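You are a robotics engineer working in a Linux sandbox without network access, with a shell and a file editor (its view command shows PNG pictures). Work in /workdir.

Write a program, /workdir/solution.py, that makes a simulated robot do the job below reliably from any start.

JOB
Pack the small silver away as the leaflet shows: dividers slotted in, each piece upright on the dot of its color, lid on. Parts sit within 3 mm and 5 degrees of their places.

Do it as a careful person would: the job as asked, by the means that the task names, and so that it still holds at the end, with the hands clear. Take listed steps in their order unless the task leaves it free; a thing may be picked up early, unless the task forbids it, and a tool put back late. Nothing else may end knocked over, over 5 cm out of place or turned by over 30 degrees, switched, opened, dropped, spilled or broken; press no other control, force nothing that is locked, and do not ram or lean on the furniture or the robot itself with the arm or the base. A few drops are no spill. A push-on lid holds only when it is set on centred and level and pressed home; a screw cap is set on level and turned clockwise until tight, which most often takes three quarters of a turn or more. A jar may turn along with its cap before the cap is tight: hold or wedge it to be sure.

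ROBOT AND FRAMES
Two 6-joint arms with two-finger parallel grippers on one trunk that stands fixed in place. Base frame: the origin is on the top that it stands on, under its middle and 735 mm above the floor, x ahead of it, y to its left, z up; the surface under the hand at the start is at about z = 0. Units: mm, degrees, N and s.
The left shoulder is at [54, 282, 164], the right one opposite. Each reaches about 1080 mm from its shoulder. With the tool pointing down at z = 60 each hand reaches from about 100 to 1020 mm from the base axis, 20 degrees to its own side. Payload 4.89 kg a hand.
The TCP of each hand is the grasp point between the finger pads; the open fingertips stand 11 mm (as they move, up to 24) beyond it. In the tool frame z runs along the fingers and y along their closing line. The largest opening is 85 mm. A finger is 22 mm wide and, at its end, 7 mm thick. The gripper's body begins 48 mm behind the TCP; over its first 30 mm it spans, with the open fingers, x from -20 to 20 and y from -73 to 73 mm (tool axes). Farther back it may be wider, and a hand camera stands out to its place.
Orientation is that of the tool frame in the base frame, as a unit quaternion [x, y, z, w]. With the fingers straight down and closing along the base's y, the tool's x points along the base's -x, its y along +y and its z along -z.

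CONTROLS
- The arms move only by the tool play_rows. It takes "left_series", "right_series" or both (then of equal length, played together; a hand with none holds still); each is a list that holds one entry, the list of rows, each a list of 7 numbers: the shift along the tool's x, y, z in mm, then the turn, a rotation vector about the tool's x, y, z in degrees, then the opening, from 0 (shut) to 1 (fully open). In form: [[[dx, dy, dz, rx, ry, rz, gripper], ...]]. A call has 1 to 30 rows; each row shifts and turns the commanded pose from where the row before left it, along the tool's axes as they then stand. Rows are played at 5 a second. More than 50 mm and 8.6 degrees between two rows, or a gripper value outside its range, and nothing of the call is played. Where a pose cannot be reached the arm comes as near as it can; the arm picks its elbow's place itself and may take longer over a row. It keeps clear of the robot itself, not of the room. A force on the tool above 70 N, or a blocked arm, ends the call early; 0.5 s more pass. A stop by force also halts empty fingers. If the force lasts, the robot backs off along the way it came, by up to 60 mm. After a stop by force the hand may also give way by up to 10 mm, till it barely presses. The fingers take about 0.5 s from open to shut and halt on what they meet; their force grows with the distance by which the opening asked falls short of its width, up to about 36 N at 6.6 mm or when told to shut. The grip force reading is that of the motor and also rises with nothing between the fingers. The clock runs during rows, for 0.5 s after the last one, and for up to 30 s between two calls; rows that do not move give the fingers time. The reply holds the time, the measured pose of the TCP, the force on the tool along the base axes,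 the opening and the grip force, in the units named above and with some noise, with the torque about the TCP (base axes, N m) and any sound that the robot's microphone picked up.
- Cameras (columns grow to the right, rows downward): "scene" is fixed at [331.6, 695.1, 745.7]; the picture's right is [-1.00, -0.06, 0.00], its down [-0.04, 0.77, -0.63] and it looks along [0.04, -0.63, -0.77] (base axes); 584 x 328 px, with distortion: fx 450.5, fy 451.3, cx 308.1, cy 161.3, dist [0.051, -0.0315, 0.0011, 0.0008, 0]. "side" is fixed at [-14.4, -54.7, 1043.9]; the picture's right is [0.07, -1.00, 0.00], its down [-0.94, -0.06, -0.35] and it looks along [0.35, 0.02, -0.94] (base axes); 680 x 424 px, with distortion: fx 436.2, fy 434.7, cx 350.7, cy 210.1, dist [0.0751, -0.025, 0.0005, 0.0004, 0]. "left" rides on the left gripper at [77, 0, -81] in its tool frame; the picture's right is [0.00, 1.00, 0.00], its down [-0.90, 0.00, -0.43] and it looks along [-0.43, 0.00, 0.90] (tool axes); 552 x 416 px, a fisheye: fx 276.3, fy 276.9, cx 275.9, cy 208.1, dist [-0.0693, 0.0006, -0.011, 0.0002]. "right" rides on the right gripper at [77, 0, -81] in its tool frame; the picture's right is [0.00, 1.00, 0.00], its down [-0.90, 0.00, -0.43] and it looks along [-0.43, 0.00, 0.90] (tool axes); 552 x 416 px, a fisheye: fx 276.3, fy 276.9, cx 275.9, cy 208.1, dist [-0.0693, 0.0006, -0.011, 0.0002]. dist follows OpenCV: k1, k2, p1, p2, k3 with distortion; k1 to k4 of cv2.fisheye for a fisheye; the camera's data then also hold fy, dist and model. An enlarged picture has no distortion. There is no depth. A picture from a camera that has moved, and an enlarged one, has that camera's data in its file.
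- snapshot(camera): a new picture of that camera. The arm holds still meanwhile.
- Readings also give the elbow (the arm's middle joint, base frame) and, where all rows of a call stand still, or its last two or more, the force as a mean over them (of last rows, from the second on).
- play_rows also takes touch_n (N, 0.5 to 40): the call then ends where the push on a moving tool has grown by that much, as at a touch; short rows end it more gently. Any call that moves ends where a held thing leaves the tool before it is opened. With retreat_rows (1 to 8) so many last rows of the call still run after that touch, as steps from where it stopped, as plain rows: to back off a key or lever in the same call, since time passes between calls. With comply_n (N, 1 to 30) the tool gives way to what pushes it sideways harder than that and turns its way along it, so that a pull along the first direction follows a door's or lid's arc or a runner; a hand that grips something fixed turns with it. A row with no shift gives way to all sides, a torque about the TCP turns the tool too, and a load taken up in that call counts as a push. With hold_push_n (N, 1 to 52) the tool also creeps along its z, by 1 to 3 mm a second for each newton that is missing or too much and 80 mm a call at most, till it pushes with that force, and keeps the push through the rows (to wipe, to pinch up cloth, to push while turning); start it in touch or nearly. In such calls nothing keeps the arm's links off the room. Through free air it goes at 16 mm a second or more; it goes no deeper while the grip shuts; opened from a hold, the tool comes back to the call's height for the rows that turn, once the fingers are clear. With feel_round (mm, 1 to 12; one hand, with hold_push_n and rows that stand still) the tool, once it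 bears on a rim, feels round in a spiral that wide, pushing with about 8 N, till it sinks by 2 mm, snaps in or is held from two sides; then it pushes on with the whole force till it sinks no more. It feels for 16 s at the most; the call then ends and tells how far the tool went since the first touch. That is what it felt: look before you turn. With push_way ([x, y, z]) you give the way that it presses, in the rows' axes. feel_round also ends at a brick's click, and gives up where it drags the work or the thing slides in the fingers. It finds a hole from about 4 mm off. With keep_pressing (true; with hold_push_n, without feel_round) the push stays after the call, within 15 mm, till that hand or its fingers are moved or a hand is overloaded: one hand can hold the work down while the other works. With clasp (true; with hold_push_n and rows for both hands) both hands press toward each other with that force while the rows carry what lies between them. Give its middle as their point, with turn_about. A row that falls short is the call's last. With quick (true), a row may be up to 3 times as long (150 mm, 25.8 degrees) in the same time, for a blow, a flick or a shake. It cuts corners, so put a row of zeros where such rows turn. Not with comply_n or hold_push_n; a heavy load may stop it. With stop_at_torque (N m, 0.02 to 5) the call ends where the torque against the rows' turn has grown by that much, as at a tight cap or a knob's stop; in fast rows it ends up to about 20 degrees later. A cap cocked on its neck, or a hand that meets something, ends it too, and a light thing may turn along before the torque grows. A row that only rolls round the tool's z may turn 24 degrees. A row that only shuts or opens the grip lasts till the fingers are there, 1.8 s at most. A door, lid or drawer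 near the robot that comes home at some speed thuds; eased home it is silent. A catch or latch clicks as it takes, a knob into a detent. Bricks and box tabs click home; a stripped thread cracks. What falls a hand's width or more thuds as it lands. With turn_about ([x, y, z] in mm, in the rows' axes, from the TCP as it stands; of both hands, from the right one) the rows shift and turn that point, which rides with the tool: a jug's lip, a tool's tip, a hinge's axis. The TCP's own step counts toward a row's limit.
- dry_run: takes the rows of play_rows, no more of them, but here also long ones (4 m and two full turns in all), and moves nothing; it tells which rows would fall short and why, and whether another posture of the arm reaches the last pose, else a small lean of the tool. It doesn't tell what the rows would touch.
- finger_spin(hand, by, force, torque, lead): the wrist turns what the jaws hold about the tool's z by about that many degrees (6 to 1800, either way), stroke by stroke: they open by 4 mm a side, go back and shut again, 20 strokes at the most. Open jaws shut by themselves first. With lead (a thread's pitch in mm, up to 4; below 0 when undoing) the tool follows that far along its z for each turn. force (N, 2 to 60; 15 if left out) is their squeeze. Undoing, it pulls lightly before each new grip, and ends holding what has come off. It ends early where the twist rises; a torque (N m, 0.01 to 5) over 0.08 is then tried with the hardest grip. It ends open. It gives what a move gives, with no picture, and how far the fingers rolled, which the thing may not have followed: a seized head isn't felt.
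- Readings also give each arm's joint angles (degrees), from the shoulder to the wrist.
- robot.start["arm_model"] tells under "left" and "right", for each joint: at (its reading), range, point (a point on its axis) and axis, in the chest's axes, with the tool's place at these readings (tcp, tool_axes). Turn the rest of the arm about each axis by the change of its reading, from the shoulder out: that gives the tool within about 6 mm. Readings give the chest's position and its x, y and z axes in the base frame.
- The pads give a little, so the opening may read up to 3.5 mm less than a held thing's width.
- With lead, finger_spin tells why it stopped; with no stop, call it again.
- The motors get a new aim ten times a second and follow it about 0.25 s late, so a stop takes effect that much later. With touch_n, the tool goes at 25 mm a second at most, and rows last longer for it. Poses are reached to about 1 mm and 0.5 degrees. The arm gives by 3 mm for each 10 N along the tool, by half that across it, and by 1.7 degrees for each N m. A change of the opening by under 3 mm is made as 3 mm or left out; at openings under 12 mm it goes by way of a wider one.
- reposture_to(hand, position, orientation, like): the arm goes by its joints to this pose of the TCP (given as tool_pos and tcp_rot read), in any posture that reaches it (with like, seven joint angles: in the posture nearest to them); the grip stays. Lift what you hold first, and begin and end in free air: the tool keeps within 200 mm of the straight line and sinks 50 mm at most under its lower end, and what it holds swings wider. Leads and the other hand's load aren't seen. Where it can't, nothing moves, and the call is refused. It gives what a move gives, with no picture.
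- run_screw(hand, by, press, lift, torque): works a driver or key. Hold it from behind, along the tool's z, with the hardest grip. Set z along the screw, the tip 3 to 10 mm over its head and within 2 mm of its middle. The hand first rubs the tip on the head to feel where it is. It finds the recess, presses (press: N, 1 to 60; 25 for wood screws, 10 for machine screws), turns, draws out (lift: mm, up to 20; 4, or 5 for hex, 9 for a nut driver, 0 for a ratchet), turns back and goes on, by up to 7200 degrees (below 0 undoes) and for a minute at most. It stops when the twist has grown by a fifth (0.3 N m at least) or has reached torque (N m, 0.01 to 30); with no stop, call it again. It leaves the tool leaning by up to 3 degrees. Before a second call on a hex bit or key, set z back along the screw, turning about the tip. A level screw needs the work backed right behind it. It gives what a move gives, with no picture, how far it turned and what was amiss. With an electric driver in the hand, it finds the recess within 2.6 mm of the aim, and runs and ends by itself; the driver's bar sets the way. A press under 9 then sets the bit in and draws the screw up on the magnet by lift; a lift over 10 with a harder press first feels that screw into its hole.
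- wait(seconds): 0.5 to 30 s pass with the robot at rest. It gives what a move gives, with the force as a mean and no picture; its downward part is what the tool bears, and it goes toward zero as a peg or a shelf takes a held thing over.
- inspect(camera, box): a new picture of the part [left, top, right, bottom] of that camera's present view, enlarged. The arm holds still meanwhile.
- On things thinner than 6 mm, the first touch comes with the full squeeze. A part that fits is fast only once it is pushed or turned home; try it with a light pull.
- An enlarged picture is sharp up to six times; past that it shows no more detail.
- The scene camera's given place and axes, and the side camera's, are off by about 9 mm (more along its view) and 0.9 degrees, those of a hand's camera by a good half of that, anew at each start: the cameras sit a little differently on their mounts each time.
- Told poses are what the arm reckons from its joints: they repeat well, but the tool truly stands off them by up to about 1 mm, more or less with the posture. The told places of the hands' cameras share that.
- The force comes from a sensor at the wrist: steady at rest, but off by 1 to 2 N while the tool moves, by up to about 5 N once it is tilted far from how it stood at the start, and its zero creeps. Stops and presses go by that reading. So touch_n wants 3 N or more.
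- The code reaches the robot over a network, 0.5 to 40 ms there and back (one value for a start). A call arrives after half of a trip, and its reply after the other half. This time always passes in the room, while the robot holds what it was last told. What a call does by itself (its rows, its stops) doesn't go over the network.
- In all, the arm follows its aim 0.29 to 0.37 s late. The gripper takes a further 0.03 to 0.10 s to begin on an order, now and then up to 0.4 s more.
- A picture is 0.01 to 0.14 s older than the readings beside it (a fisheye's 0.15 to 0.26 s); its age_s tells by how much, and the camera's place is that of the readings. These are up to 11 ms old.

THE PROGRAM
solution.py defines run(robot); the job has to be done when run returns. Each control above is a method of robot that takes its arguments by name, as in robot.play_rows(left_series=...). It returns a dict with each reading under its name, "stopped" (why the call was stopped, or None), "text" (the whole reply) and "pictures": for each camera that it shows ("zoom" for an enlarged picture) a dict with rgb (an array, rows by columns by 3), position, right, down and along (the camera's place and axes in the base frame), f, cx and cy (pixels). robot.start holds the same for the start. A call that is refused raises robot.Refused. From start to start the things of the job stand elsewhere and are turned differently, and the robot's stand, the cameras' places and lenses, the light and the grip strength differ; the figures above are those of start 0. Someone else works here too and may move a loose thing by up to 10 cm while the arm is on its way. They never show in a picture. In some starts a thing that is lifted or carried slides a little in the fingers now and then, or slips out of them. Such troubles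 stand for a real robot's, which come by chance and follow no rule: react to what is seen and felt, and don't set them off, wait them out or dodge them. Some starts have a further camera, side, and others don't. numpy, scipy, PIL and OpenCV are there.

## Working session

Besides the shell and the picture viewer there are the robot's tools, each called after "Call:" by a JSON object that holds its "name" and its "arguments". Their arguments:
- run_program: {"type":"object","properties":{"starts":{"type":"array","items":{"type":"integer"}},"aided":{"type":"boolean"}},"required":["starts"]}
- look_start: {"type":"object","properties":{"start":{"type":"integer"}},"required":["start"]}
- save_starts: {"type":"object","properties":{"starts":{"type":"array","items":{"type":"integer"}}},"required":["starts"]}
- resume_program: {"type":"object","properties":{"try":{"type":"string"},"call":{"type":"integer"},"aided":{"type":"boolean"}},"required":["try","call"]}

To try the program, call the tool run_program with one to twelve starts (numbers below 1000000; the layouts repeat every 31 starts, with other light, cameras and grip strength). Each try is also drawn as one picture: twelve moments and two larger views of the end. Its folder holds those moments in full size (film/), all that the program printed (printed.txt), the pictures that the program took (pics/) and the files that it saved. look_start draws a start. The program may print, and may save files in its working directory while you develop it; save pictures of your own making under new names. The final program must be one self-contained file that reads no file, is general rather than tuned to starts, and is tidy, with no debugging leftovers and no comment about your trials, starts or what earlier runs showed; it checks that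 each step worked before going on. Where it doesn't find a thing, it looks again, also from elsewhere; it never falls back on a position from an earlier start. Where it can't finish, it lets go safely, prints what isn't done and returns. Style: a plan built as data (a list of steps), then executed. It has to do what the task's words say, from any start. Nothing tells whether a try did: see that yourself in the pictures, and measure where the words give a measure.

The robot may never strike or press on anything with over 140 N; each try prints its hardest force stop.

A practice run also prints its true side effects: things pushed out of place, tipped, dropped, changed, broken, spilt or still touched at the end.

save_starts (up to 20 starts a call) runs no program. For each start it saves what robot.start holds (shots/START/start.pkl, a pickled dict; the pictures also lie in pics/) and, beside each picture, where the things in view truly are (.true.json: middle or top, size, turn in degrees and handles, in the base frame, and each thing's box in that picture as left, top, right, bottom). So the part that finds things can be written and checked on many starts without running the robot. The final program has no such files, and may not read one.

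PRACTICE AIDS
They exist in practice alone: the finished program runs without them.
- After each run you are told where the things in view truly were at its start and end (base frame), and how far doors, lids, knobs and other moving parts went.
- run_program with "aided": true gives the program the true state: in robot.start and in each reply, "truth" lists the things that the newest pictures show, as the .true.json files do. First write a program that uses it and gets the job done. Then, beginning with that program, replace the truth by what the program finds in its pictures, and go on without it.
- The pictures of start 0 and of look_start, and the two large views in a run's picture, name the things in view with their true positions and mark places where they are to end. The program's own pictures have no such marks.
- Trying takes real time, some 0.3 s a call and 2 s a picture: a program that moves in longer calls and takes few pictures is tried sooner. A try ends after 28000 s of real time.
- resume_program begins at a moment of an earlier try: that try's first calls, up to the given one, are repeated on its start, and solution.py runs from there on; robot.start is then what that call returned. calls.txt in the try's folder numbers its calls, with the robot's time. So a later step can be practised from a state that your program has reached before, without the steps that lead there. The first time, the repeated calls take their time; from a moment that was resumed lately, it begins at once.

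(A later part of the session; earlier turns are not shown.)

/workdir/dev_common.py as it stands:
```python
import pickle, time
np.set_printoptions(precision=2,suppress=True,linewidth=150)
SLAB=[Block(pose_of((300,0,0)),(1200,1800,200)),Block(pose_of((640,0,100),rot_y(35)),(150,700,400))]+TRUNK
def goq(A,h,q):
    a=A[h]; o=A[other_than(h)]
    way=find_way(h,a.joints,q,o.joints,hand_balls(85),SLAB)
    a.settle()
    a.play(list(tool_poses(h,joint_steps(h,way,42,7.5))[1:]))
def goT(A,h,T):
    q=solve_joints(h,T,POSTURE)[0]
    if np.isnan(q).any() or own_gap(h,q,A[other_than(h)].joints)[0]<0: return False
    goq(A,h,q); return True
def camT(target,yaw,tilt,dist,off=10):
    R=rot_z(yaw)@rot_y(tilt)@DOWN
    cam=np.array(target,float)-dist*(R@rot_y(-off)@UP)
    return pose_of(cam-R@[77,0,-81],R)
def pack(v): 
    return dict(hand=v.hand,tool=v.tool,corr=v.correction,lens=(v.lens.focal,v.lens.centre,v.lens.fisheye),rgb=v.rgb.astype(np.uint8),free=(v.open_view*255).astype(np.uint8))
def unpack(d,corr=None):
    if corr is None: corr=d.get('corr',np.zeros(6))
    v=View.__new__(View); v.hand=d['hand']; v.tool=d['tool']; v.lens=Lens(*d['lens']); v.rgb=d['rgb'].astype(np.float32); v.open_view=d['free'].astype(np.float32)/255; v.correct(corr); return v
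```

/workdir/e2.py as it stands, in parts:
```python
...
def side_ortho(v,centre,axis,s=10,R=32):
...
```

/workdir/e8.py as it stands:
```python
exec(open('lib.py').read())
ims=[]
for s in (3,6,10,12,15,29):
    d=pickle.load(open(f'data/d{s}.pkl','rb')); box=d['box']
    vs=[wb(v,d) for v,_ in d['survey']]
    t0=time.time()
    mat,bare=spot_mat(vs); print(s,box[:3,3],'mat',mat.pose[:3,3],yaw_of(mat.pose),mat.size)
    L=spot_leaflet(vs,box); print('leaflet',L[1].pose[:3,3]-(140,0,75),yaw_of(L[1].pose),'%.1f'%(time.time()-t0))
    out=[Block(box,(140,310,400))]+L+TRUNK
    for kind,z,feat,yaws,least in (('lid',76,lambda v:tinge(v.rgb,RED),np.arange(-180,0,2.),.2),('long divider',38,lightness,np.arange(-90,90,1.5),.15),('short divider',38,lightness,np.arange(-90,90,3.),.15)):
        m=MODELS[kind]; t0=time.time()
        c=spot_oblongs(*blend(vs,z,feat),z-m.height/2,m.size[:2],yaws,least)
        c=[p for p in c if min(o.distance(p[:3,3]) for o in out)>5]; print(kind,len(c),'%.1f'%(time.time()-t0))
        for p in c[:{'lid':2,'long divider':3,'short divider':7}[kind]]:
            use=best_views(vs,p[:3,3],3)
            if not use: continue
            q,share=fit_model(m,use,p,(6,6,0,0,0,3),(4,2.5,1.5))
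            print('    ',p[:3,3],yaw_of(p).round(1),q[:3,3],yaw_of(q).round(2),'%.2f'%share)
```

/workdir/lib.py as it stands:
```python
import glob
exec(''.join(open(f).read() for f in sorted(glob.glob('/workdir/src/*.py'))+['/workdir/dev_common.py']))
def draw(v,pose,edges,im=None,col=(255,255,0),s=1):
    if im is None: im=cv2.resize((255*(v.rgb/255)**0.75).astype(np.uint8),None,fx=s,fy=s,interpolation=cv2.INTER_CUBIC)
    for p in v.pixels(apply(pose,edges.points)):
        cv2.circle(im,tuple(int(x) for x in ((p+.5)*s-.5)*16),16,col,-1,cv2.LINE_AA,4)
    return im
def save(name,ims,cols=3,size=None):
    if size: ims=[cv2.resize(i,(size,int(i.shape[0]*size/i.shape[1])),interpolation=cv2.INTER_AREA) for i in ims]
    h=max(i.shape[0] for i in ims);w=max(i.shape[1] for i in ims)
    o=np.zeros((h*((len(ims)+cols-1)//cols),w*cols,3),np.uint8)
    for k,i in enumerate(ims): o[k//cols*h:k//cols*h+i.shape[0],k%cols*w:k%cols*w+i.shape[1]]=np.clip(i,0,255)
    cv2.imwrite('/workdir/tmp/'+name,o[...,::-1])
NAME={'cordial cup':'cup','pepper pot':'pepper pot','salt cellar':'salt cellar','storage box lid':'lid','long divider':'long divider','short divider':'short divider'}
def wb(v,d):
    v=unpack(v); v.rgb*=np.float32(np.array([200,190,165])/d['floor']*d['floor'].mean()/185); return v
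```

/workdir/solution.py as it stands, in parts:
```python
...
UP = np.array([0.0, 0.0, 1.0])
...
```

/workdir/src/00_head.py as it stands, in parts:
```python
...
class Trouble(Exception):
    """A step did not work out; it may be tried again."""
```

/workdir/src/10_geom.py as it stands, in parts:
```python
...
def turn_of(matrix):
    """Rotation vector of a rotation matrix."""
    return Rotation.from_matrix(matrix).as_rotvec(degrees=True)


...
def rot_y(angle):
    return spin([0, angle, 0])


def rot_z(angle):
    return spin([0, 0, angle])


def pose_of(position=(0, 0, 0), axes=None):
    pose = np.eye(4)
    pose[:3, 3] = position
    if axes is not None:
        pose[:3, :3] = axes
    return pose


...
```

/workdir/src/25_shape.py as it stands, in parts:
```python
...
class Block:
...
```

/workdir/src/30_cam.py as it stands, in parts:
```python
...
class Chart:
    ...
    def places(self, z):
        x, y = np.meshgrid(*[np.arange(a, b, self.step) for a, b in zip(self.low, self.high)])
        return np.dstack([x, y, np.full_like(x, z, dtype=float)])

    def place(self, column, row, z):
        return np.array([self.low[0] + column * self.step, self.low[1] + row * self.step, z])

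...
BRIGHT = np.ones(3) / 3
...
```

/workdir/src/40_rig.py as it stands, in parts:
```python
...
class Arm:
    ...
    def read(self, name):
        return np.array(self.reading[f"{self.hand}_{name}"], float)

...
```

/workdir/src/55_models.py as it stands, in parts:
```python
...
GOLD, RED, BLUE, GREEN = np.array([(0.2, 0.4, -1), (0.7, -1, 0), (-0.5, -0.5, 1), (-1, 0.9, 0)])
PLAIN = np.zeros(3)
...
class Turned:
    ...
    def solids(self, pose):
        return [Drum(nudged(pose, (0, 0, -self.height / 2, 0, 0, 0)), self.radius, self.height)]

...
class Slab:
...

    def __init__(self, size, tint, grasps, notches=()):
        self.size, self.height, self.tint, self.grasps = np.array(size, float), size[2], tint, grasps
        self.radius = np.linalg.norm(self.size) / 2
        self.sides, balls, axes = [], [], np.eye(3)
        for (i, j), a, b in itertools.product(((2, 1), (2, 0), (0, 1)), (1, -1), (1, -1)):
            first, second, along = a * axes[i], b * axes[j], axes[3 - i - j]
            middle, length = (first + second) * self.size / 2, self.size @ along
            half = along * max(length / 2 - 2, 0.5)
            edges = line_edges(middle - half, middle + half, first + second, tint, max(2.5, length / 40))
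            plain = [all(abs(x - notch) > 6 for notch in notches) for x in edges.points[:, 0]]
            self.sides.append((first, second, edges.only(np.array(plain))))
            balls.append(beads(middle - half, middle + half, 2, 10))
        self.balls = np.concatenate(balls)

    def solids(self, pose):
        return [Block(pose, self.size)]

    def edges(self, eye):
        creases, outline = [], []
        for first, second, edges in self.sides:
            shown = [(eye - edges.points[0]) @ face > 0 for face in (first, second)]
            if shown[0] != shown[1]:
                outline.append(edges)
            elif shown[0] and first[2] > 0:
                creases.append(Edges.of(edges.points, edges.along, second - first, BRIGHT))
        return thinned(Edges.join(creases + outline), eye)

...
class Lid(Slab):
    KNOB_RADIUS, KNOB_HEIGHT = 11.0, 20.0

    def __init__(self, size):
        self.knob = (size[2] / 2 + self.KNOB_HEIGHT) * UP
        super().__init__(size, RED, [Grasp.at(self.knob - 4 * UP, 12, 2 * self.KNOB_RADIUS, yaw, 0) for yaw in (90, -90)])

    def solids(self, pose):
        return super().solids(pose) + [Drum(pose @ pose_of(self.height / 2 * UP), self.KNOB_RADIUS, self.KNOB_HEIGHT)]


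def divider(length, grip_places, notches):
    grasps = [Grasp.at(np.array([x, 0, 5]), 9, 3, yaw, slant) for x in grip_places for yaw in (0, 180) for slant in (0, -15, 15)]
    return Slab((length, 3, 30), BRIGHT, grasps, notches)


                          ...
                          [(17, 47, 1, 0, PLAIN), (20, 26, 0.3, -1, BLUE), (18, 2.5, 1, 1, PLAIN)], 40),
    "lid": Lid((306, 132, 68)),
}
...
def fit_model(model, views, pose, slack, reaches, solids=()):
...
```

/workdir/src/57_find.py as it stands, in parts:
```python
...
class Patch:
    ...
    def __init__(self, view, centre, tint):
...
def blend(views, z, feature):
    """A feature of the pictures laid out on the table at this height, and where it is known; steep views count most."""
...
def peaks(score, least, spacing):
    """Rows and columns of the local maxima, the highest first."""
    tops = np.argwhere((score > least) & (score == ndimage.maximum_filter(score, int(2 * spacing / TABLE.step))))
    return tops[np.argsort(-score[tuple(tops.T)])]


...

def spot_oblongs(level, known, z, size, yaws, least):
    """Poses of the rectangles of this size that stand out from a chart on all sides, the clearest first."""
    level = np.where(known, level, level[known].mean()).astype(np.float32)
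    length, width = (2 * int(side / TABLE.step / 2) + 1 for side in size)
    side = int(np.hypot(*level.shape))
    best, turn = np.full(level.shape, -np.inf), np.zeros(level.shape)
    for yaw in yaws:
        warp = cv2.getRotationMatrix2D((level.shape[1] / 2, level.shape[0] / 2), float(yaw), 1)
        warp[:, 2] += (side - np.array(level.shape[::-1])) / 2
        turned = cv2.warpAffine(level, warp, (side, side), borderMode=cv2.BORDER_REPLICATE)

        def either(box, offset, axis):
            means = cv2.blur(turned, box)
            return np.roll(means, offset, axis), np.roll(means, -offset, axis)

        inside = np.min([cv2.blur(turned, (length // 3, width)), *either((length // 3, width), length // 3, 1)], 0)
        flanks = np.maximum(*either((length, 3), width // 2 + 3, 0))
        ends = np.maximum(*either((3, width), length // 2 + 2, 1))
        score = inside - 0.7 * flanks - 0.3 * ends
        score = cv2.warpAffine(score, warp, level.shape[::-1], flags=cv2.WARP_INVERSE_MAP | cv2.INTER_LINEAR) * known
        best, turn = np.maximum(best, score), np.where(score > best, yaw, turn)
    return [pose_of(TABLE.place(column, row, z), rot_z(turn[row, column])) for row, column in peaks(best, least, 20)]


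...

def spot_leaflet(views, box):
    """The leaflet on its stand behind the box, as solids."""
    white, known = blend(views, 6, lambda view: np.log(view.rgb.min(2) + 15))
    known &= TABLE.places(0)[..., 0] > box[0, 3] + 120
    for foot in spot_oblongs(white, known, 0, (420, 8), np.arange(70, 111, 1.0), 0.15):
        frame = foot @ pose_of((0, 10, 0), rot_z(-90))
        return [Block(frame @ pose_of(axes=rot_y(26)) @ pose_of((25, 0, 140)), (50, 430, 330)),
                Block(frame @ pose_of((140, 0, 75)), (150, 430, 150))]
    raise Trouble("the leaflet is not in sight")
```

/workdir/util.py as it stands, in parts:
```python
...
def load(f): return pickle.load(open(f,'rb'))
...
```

View /workdir/tmp/a.png

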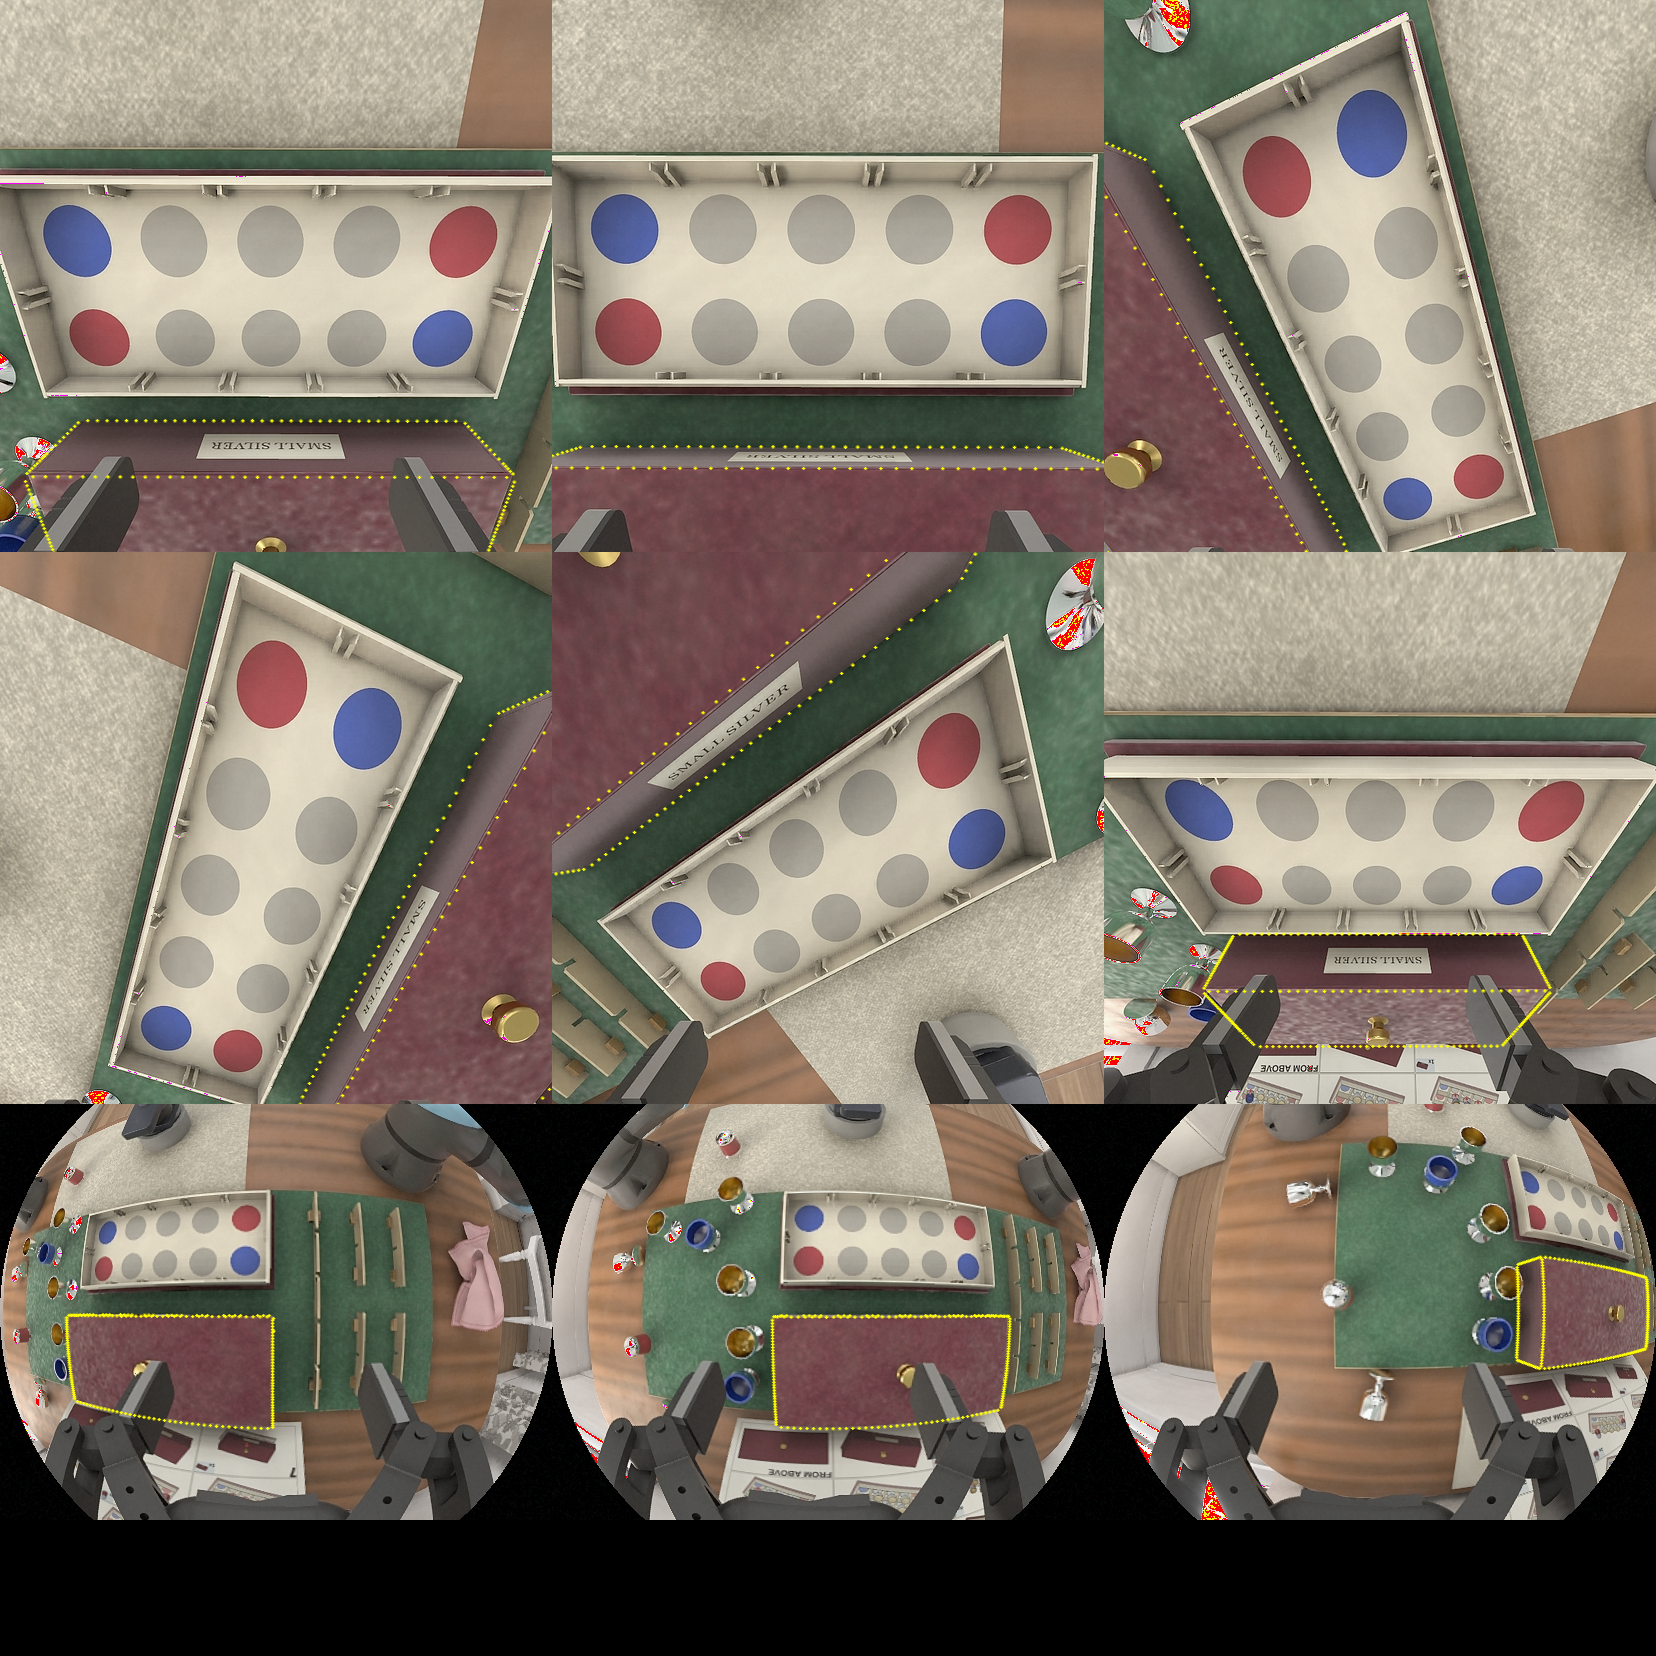

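```bash
cd /workdir && python - <<'E'
s=open('src/57_find.py').read()
a=s.index('        def either('); b=s.index('        score = cv2.warpAffine(score')
s=s[:a]+'''        flanks = either_side(cv2.blur(turned, (5, 3)), width // 2 + 3, 0)
        ridge = np.clip((cv2.blur(turned, (5, width)) - flanks) / contrast, 0, 1)
        weakest = cv2.erode(cv2.blur(ridge, (7, 1)), np.ones((1, length - 8)))
        score = (cv2.blur(ridge, (length, 1)) + weakest - either_side(ridge, length // 2 + 4, 1)) / 2
'''+s[b:]
s=s.replace('def spot_oblongs(level, known, z, size, yaws, least):','''def either_side(image, offset, axis):
    return np.maximum(np.roll(image, offset, axis), np.roll(image, -offset, axis))


def spot_oblongs(level, known, z, size, yaws, contrast):''').replace("in peaks(best, least, 20)]","in peaks(best, 0.25, 20)]")
a=s.index('def spot_leaflet')
s=s[:a]+'''def spot_leaflet(views, box):
    """The leaflet that leans on its stand behind the box, as solids."""
    def whiteness(view):
        return np.clip((view.rgb.min(2) / (view.rgb.max(2) + 5) - 0.6) / 0.1, 0, 1)

    white = np.multiply(*blend(views, 15, whiteness)) * (TABLE.places(0)[..., 0] > box[0, 3] + 100)
    depth, width = int(30 / TABLE.step), int(420 / TABLE.step)
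    sheet = cv2.blur(white, (depth, width))
    score = sheet - np.roll(sheet, depth, 1) - 0.3 * either_side(cv2.blur(white, (depth, 9)), width // 2 + 5, 0)
    row, column = np.unravel_index(score.argmax(), score.shape)
    if score[row, column] < 0.15:
        raise Trouble("the leaflet is not in sight")
    foot = pose_of(TABLE.place(column, row, 0) - (24, 0, 0))
    return [Block(foot @ pose_of(axes=rot_y(26)) @ pose_of((25, 0, 140)), (50, 430, 330)),
            Block(foot @ pose_of((140, 0, 75)), (150, 430, 150))]


'''
open('src/57_find.py','w').write(s)
s=open('src/55_models.py').read()
s=s.replace("second - first, BRIGHT))","second - first, self.crease))").replace("def __init__(self, size, tint, grasps, notches=()):","def __init__(self, size, tint, crease, grasps, notches=()):").replace("self.radius = np.linalg.norm(self.size) / 2","self.radius, self.crease = np.linalg.norm(self.size) / 2, crease")
s=s.replace("super().__init__(size, RED, [","super().__init__(size, RED, PLAIN, [").replace("BRIGHT, grasps, notches)","BRIGHT, BRIGHT, grasps, notches)")
s=s.replace("11.0, 20.0","11.0, 18.0").replace("Lid((306, 132, 68))","Lid((306, 132, 70))")
open('src/55_models.py','w').write(s)
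s=open('e8.py').read()
s=s.replace("('lid',76,","('lid',78,").replace("2.),.2)","2.),.25)").replace(",.15)",",.4)")
open('e8.py','w').write(s)
s=open('lib.py').read()
s=s.replace("(255*(v.rgb/255)**0.75)","(255*np.clip(v.rgb/255,0,1)**0.75)")
open('lib.py','w').write(s)
E
python e8.py; python - <<'E'
exec(open('/workdir/lib.py').read())
for s in (3,10,15):
  d=pickle.load(open(f'/workdir/data/d{s}.pkl','rb')); box=d['box']
  vs=[wb(v,d) for v in d['cal']]+[wb(d['survey'][k][0],d) for k in (0,1,2)]
  for h in (68,69,70,71):
    m=Lid((306,132,h)); p=pose_of((403,47,8+h/2),rot_z(-90))
    q,sh=fit_model(m,vs,p,(3,3,3,1,1,1),(2,1.2,1)); print(s,h,q[:3,3]-p[:3,3],turn_of(p[:3,:3].T@q[:3,:3]),sh)
E
```

```text
3 [235.09  47.32  20.3 ] mat [314.  45.   0.] 89.99999999999999 (796.0, 318.0, 16.0)
leaflet [480.  44.   0.] 0.0 0.9
lid 4 2.4
     [402.  48.  43.] -90.0 [401.56  46.84  43.  ] -90.21 0.34
     [402.  78.  43.] -94.0 [405.27  86.79  43.  ] -94.41 0.22
long divider 21 3.0
     [316. 256.  23.] 0.0 [314.97 257.14  23.  ] -0.19 0.38
     [316. 316.  23.] 0.0 [327.04 316.89  23.  ] -0.25 0.26
     [318. 316.  23.] 0.0 [327.07 316.88  23.  ] -0.26 0.26
short divider 22 1.5
     [240. 316.  23.] 0.0 [240.16 317.24  23.  ] -0.27 0.42
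     [240. 376.  23.] 0.0 [240.62 377.32  23.  ] -0.2 0.41
     [386. 316.  23.] 0.0 [390.51 317.24  23.  ] 0.96 0.35
     [254. 256.  23.] -3.0 [258.64 257.36  23.  ] -0.7 0.33
     [296. 256.  23.] -3.0 [288.51 257.01  23.  ] -0.1 0.37
     [216. 256.  23.] -3.0 [209.99 257.2   23.  ] -0.34 0.34
     [336. 102.  23.] -90.0 [337.11 101.48  23.  ] -90.41 0.40
6 [235.84 -52.98  20.15] mat [316. -54.   0.] 89.99999999999999 (798.0, 318.0, 16.0)
leaflet [484. -70.   0.] 0.0 0.8
lid 3 2.2
     [404. -52.  43.] -90.0 [402.02 -54.84  43.  ] -90.91 0.33
     [402.  22.  43.] -86.0 [401.01  29.48  43.  ] -89.52 0.23
long divider 7 2.9
     [316. 156.  23.] 0.0 [315.58 155.32  23.  ] -0.18 0.40
     [310. 276.  23.] 0.0 [299.2  277.33  23.  ] -0.13 0.28
     [312. 276.  23.] 0.0 [303.26 277.32  23.  ] -0.14 0.24
short divider 15 1.4
     [242. 276.  23.] 0.0 [241.47 277.47  23.  ] -0.16 0.42
     [390. 276.  23.] 0.0 [391.34 277.19  23.  ] -0.12 0.40
     [390. 216.  23.] 0.0 [390.55 216.73  23.  ] -0.54 0.47
     [242. 216.  23.] 0.0 [239.89 217.14  23.  ] -0.21 0.43
     [364. 156.  23.] -3.0 [361.77 155.02  23.  ] -0.28 0.38
     [400. 156.  23.] 3.0 [404.05 154.55  23.  ] 0.65 0.38
     [326. 156.  23.] -3.0 [327.51 155.32  23.  ] -0.64 0.38
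10 [235.45  47.09  20.38] mat [315.87  46.07   0.  ] 89.81867980957031 (798.4201049804688, 319.80853271484375, 16.0)
leaflet [ 482. -592.    0.] 0.0 0.8
lid 3 2.3
     [402.  46.  43.] -92.0 [405.27  46.18  43.  ] -90.11 0.37
     [400. -16.  43.] -94.0 [401.45 -14.95  43.  ] -91.46 0.18
long divider 3 2.8
     [316. 256.  23.] 0.0 [315.1  257.05  23.  ] 0.09 0.48
     [376. 256.  23.] 1.5 [374.66 257.15  23.  ] 0.15 0.38
     [254. 256.  23.] 1.5 [257.44 257.01  23.  ] 0.05 0.29
short divider 13 1.4
     [314. 256.  23.] 3.0 [314.64 256.97  23.  ] 0.09 0.40
     [222. 256.  23.] 0.0 [228.17 256.88  23.  ] 0.02 0.50
     [240. 316.  23.] 0.0 [239.93 317.12  23.  ] 0.07 0.61
     [390. 256.  23.] 3.0 [389.69 257.48  23.  ] 0.74 0.41
     [352. 256.  23.] 0.0 [349.99 257.06  23.  ] 0.15 0.43
     [274. 256.  23.] 3.0 [268.67 256.92  23.  ] 0.14 0.35
     [386. 314.  23.] -3.0 [390.21 317.3   23.  ] 0.65 0.52
12 [235.15  46.76  19.82] mat [315.  45.   0.] 89.99999999999999 (796.0, 316.0, 16.0)
leaflet [480.  46.   0.] 0.0 0.8
lid 2 2.3
     [402.  46.  43.] -92.0 [400.59  47.02  43.  ] -90.12 0.38
     [398. -74.  43.] -94.0 [399.98 -73.22  43.  ] -91.45 0.15
long divider 4 2.8
     [316. 256.  23.] 0.0 [314.82 256.95  23.  ] -0.1 0.27
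     [316. 316.  23.] 0.0 [326.57 317.12  23.  ] 0.02 0.22
     [386. 256.  23.] 1.5 [388.68 256.77  23.  ] -0.04 0.26
short divider 10 1.4
     [388. 316.  23.] 0.0 [390.08 318.63  23.  ] 2.31 0.35
     [222. 256.  23.] 0.0 [225.53 257.24  23.  ] -0.35 0.36
     [404. 256.  23.] 0.0 [403.54 256.85  23.  ] 0.13 0.32
     [240. 374.  23.] 0.0 [240.18 377.08  23.  ] -0.1 0.40
     [240. 316.  23.] 0.0 [239.62 317.21  23.  ] -0.13 0.39
     [344. 256.  23.] 3.0 [345.47 256.83  23.  ] -0.12 0.33
     [276. 256.  23.] 3.0 [275.45 256.93  23.  ] -0.02 0.21
15 [235.02  47.28  20.05] mat [315.  45.   0.] 0.0 (320.0, 796.0, 16.0)
leaflet [484.  92.   0.] 0.0 0.8
lid 3 2.3
     [402.  48.  43.] -90.0 [402.17  46.8   43.  ] -90.5 0.36
     [400. -16.  43.] -94.0 [400.58 -16.96  43.  ] -91.16 0.15
long divider 21 2.9
     [314. 256.  23.] 0.0 [314.83 256.72  23.  ] -0.26 0.31
     [318. 316.  23.] 0.0 [326.53 316.54  23.  ] -0.24 0.29
     [320. 316.  23.] 0.0 [326.53 316.54  23.  ] -0.23 0.28
short divider 11 1.4
     [240. 316.  23.] 0.0 [240.72 316.62  23.  ] -0.43 0.42
     [240. 374.  23.] 0.0 [241.39 376.46  23.  ] 0.03 0.46
     [390. 314.  23.] 0.0 [391.25 316.77  23.  ] 0.91 0.36
     [298. 256.  23.] -3.0 [295.44 256.85  23.  ] -0.25 0.26
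     [406. 256.  23.] 0.0 [402.37 256.35  23.  ] -0.1 0.35
     [276. 256.  23.] 3.0 [268.44 256.95  23.  ] -0.16 0.27
     [236. 256.  23.] 3.0 [249.15 256.39  23.  ] 0.62 0.38
29 [234.9   -3.21  20.34] mat [314.  -5.   0.] 0.0 (317.99993896484375, 795.9998779296875, 16.0)
leaflet [484. -56.   0.] 0.0 0.8
lid 2 2.3
     [402.  -4.  43.] -88.0 [401.62  -4.87  43.  ] -88.95 0.29
     [402. -66.  43.] -86.0 [402.99 -65.27  43.  ] -87.73 0.13
long divider 4 2.8
     [316. 206.  23.] 0.0 [315.16 204.65  23.  ] -0.14 0.36
     [310. 266.  23.] 0.0 [303.91 267.31  23.  ] -0.31 0.32
     [230. 206.  23.] -1.5 [223.67 206.98  23.  ] -0.08 0.26
short divider 12 1.4
     [240. 266.  23.] 0.0 [240.15 267.34  23.  ] -0.02 0.45
     [390. 266.  23.] 0.0 [390.99 266.83  23.  ] -0.18 0.46
     [286. 206.  23.] 0.0 [283.44 206.86  23.  ] 0.15 0.31
     [372. 206.  23.] -3.0 [370.84 206.62  23.  ] -0.43 0.30
     [240. 324.  23.] 0.0 [240.7  327.11  23.  ] 0.01 0.52
     [348. 206.  23.] 0.0 [346.11 206.84  23.  ] -0.21 0.34
     [232. 206.  23.] 3.0 [226.25 206.99  23.  ] -0.16 0.38
3 68 [ 0.49 -0.64 -1.59] [ 0.95  0.32 -0.19] 0.5597826086956522
3 69 [ 0.66 -0.55 -2.23] [ 1.25  0.42 -0.15] 0.5272232304900182
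3 70 [ 0.85 -0.45 -3.19] [ 1.37  0.47 -0.12] 0.5106976744186047
3 71 [ 0.87 -0.46 -4.09] [ 1.41  0.5  -0.12] 0.49256505576208176
10 68 [ 0.62 -0.21 -1.21] [1.   0.32 0.02] 0.49054905490549056
10 69 [ 0.78 -0.12 -1.81] [1.31 0.26 0.01] 0.4685251798561151
10 70 [ 0.87  0.22 -3.32] [ 1.16 -0.52 -0.27] 0.4628252788104089
10 71 [-0.36  0.86  1.35] [ 1.27 -0.07 -0.16] 0.40938967136150234
15 68 [ 0.26 -0.88 -1.57] [ 0.88  0.35 -0.25] 0.562618595825427
15 69 [ 0.14 -0.86 -3.12] [ 0.57  0.21 -0.26] 0.4856614246068455
15 70 [ 0.28 -0.89 -3.86] [ 0.81  0.27 -0.25] 0.45935727788279773
15 71 [ 0.01 -1.19 -1.1 ] [ 1.    0.49 -0.23] 0.4074427480916031
```

```bash
cd /workdir && python - <<'E'
exec(open('/workdir/lib.py').read())
for s in (3,10,15):
  d=pickle.load(open(f'/workdir/data/d{s}.pkl','rb')); box=d['box']
  vs=[wb(v,d) for v in d['cal']]+[wb(d['survey'][k][0],d) for k in (0,1,2)]
  for h in (63,64,65,66,67):
    m=Lid((306,132,h)); p=pose_of((403,47,8+h/2),rot_z(-90))
    q,sh=fit_model(m,vs,p,(3,3,3,1,1,1),(2,1.2,1)); print(s,h,q[:3,3]-p[:3,3],turn_of(p[:3,:3].T@q[:3,:3]),sh)
exec(open('/workdir/e2.py').read().split("if __name__")[0])
d=pickle.load(open(f'/workdir/data/d10.pkl','rb')); vs=[wb(v,d) for v in d['cal']]
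ims=[side_ortho(vs[k],np.array([403,47,85.]),UP,8,25) for k in (2,3,5)]
v=vs[5]; ims.append(side_ortho(v,np.array([337,130,70.]),UP,8,25))
save('a.png',ims,4)
E
```

```text
3 63 [ 0.11 -0.82  0.2 ] [-0.64 -0.1  -0.3 ] 0.6532045654082529
3 64 [ 0.09 -0.86  0.12] [-0.3  -0.16 -0.32] 0.6595744680851063
3 65 [ 0.23 -0.7  -0.44] [-0.01 -0.1  -0.32] 0.6321428571428571
3 66 [ 0.21 -0.65 -0.47] [ 0.35  0.07 -0.28] 0.581981981981982
3 67 [ 0.34 -0.67 -0.97] [ 0.67  0.19 -0.24] 0.5769927536231884
10 63 [ 0.53 -0.39 -0.35] [-0.68  0.21 -0.02] 0.5914634146341463
10 64 [ 0.49 -0.44 -0.22] [-0.28  0.11 -0.04] 0.5889679715302492
10 65 [ 0.59 -0.4  -0.45] [0.11 0.35 0.04] 0.5707885304659498
10 66 [ 0.57 -0.46 -0.58] [0.42 0.54 0.1 ] 0.5553571428571429
10 67 [ 0.58 -0.32 -0.79] [0.74 0.47 0.07] 0.5192825112107623
15 63 [-0.17 -1.25  0.13] [-0.72 -0.08 -0.35] 0.6234234234234234
15 64 [-0.06 -1.12 -0.55] [-0.45 -0.16 -0.35] 0.6527651858567544
15 65 [ 0.04 -1.05 -1.02] [-0.18 -0.05 -0.31] 0.6494096276112625
15 66 [ 0.02 -0.97 -1.09] [ 0.13  0.08 -0.29] 0.6306715063520871
15 67 [ 0.05 -0.89 -1.22] [ 0.44  0.17 -0.3 ] 0.5933147632311978
40.4496707385355
39.479069833699704
67.98974141958743
60.297280224902806
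```

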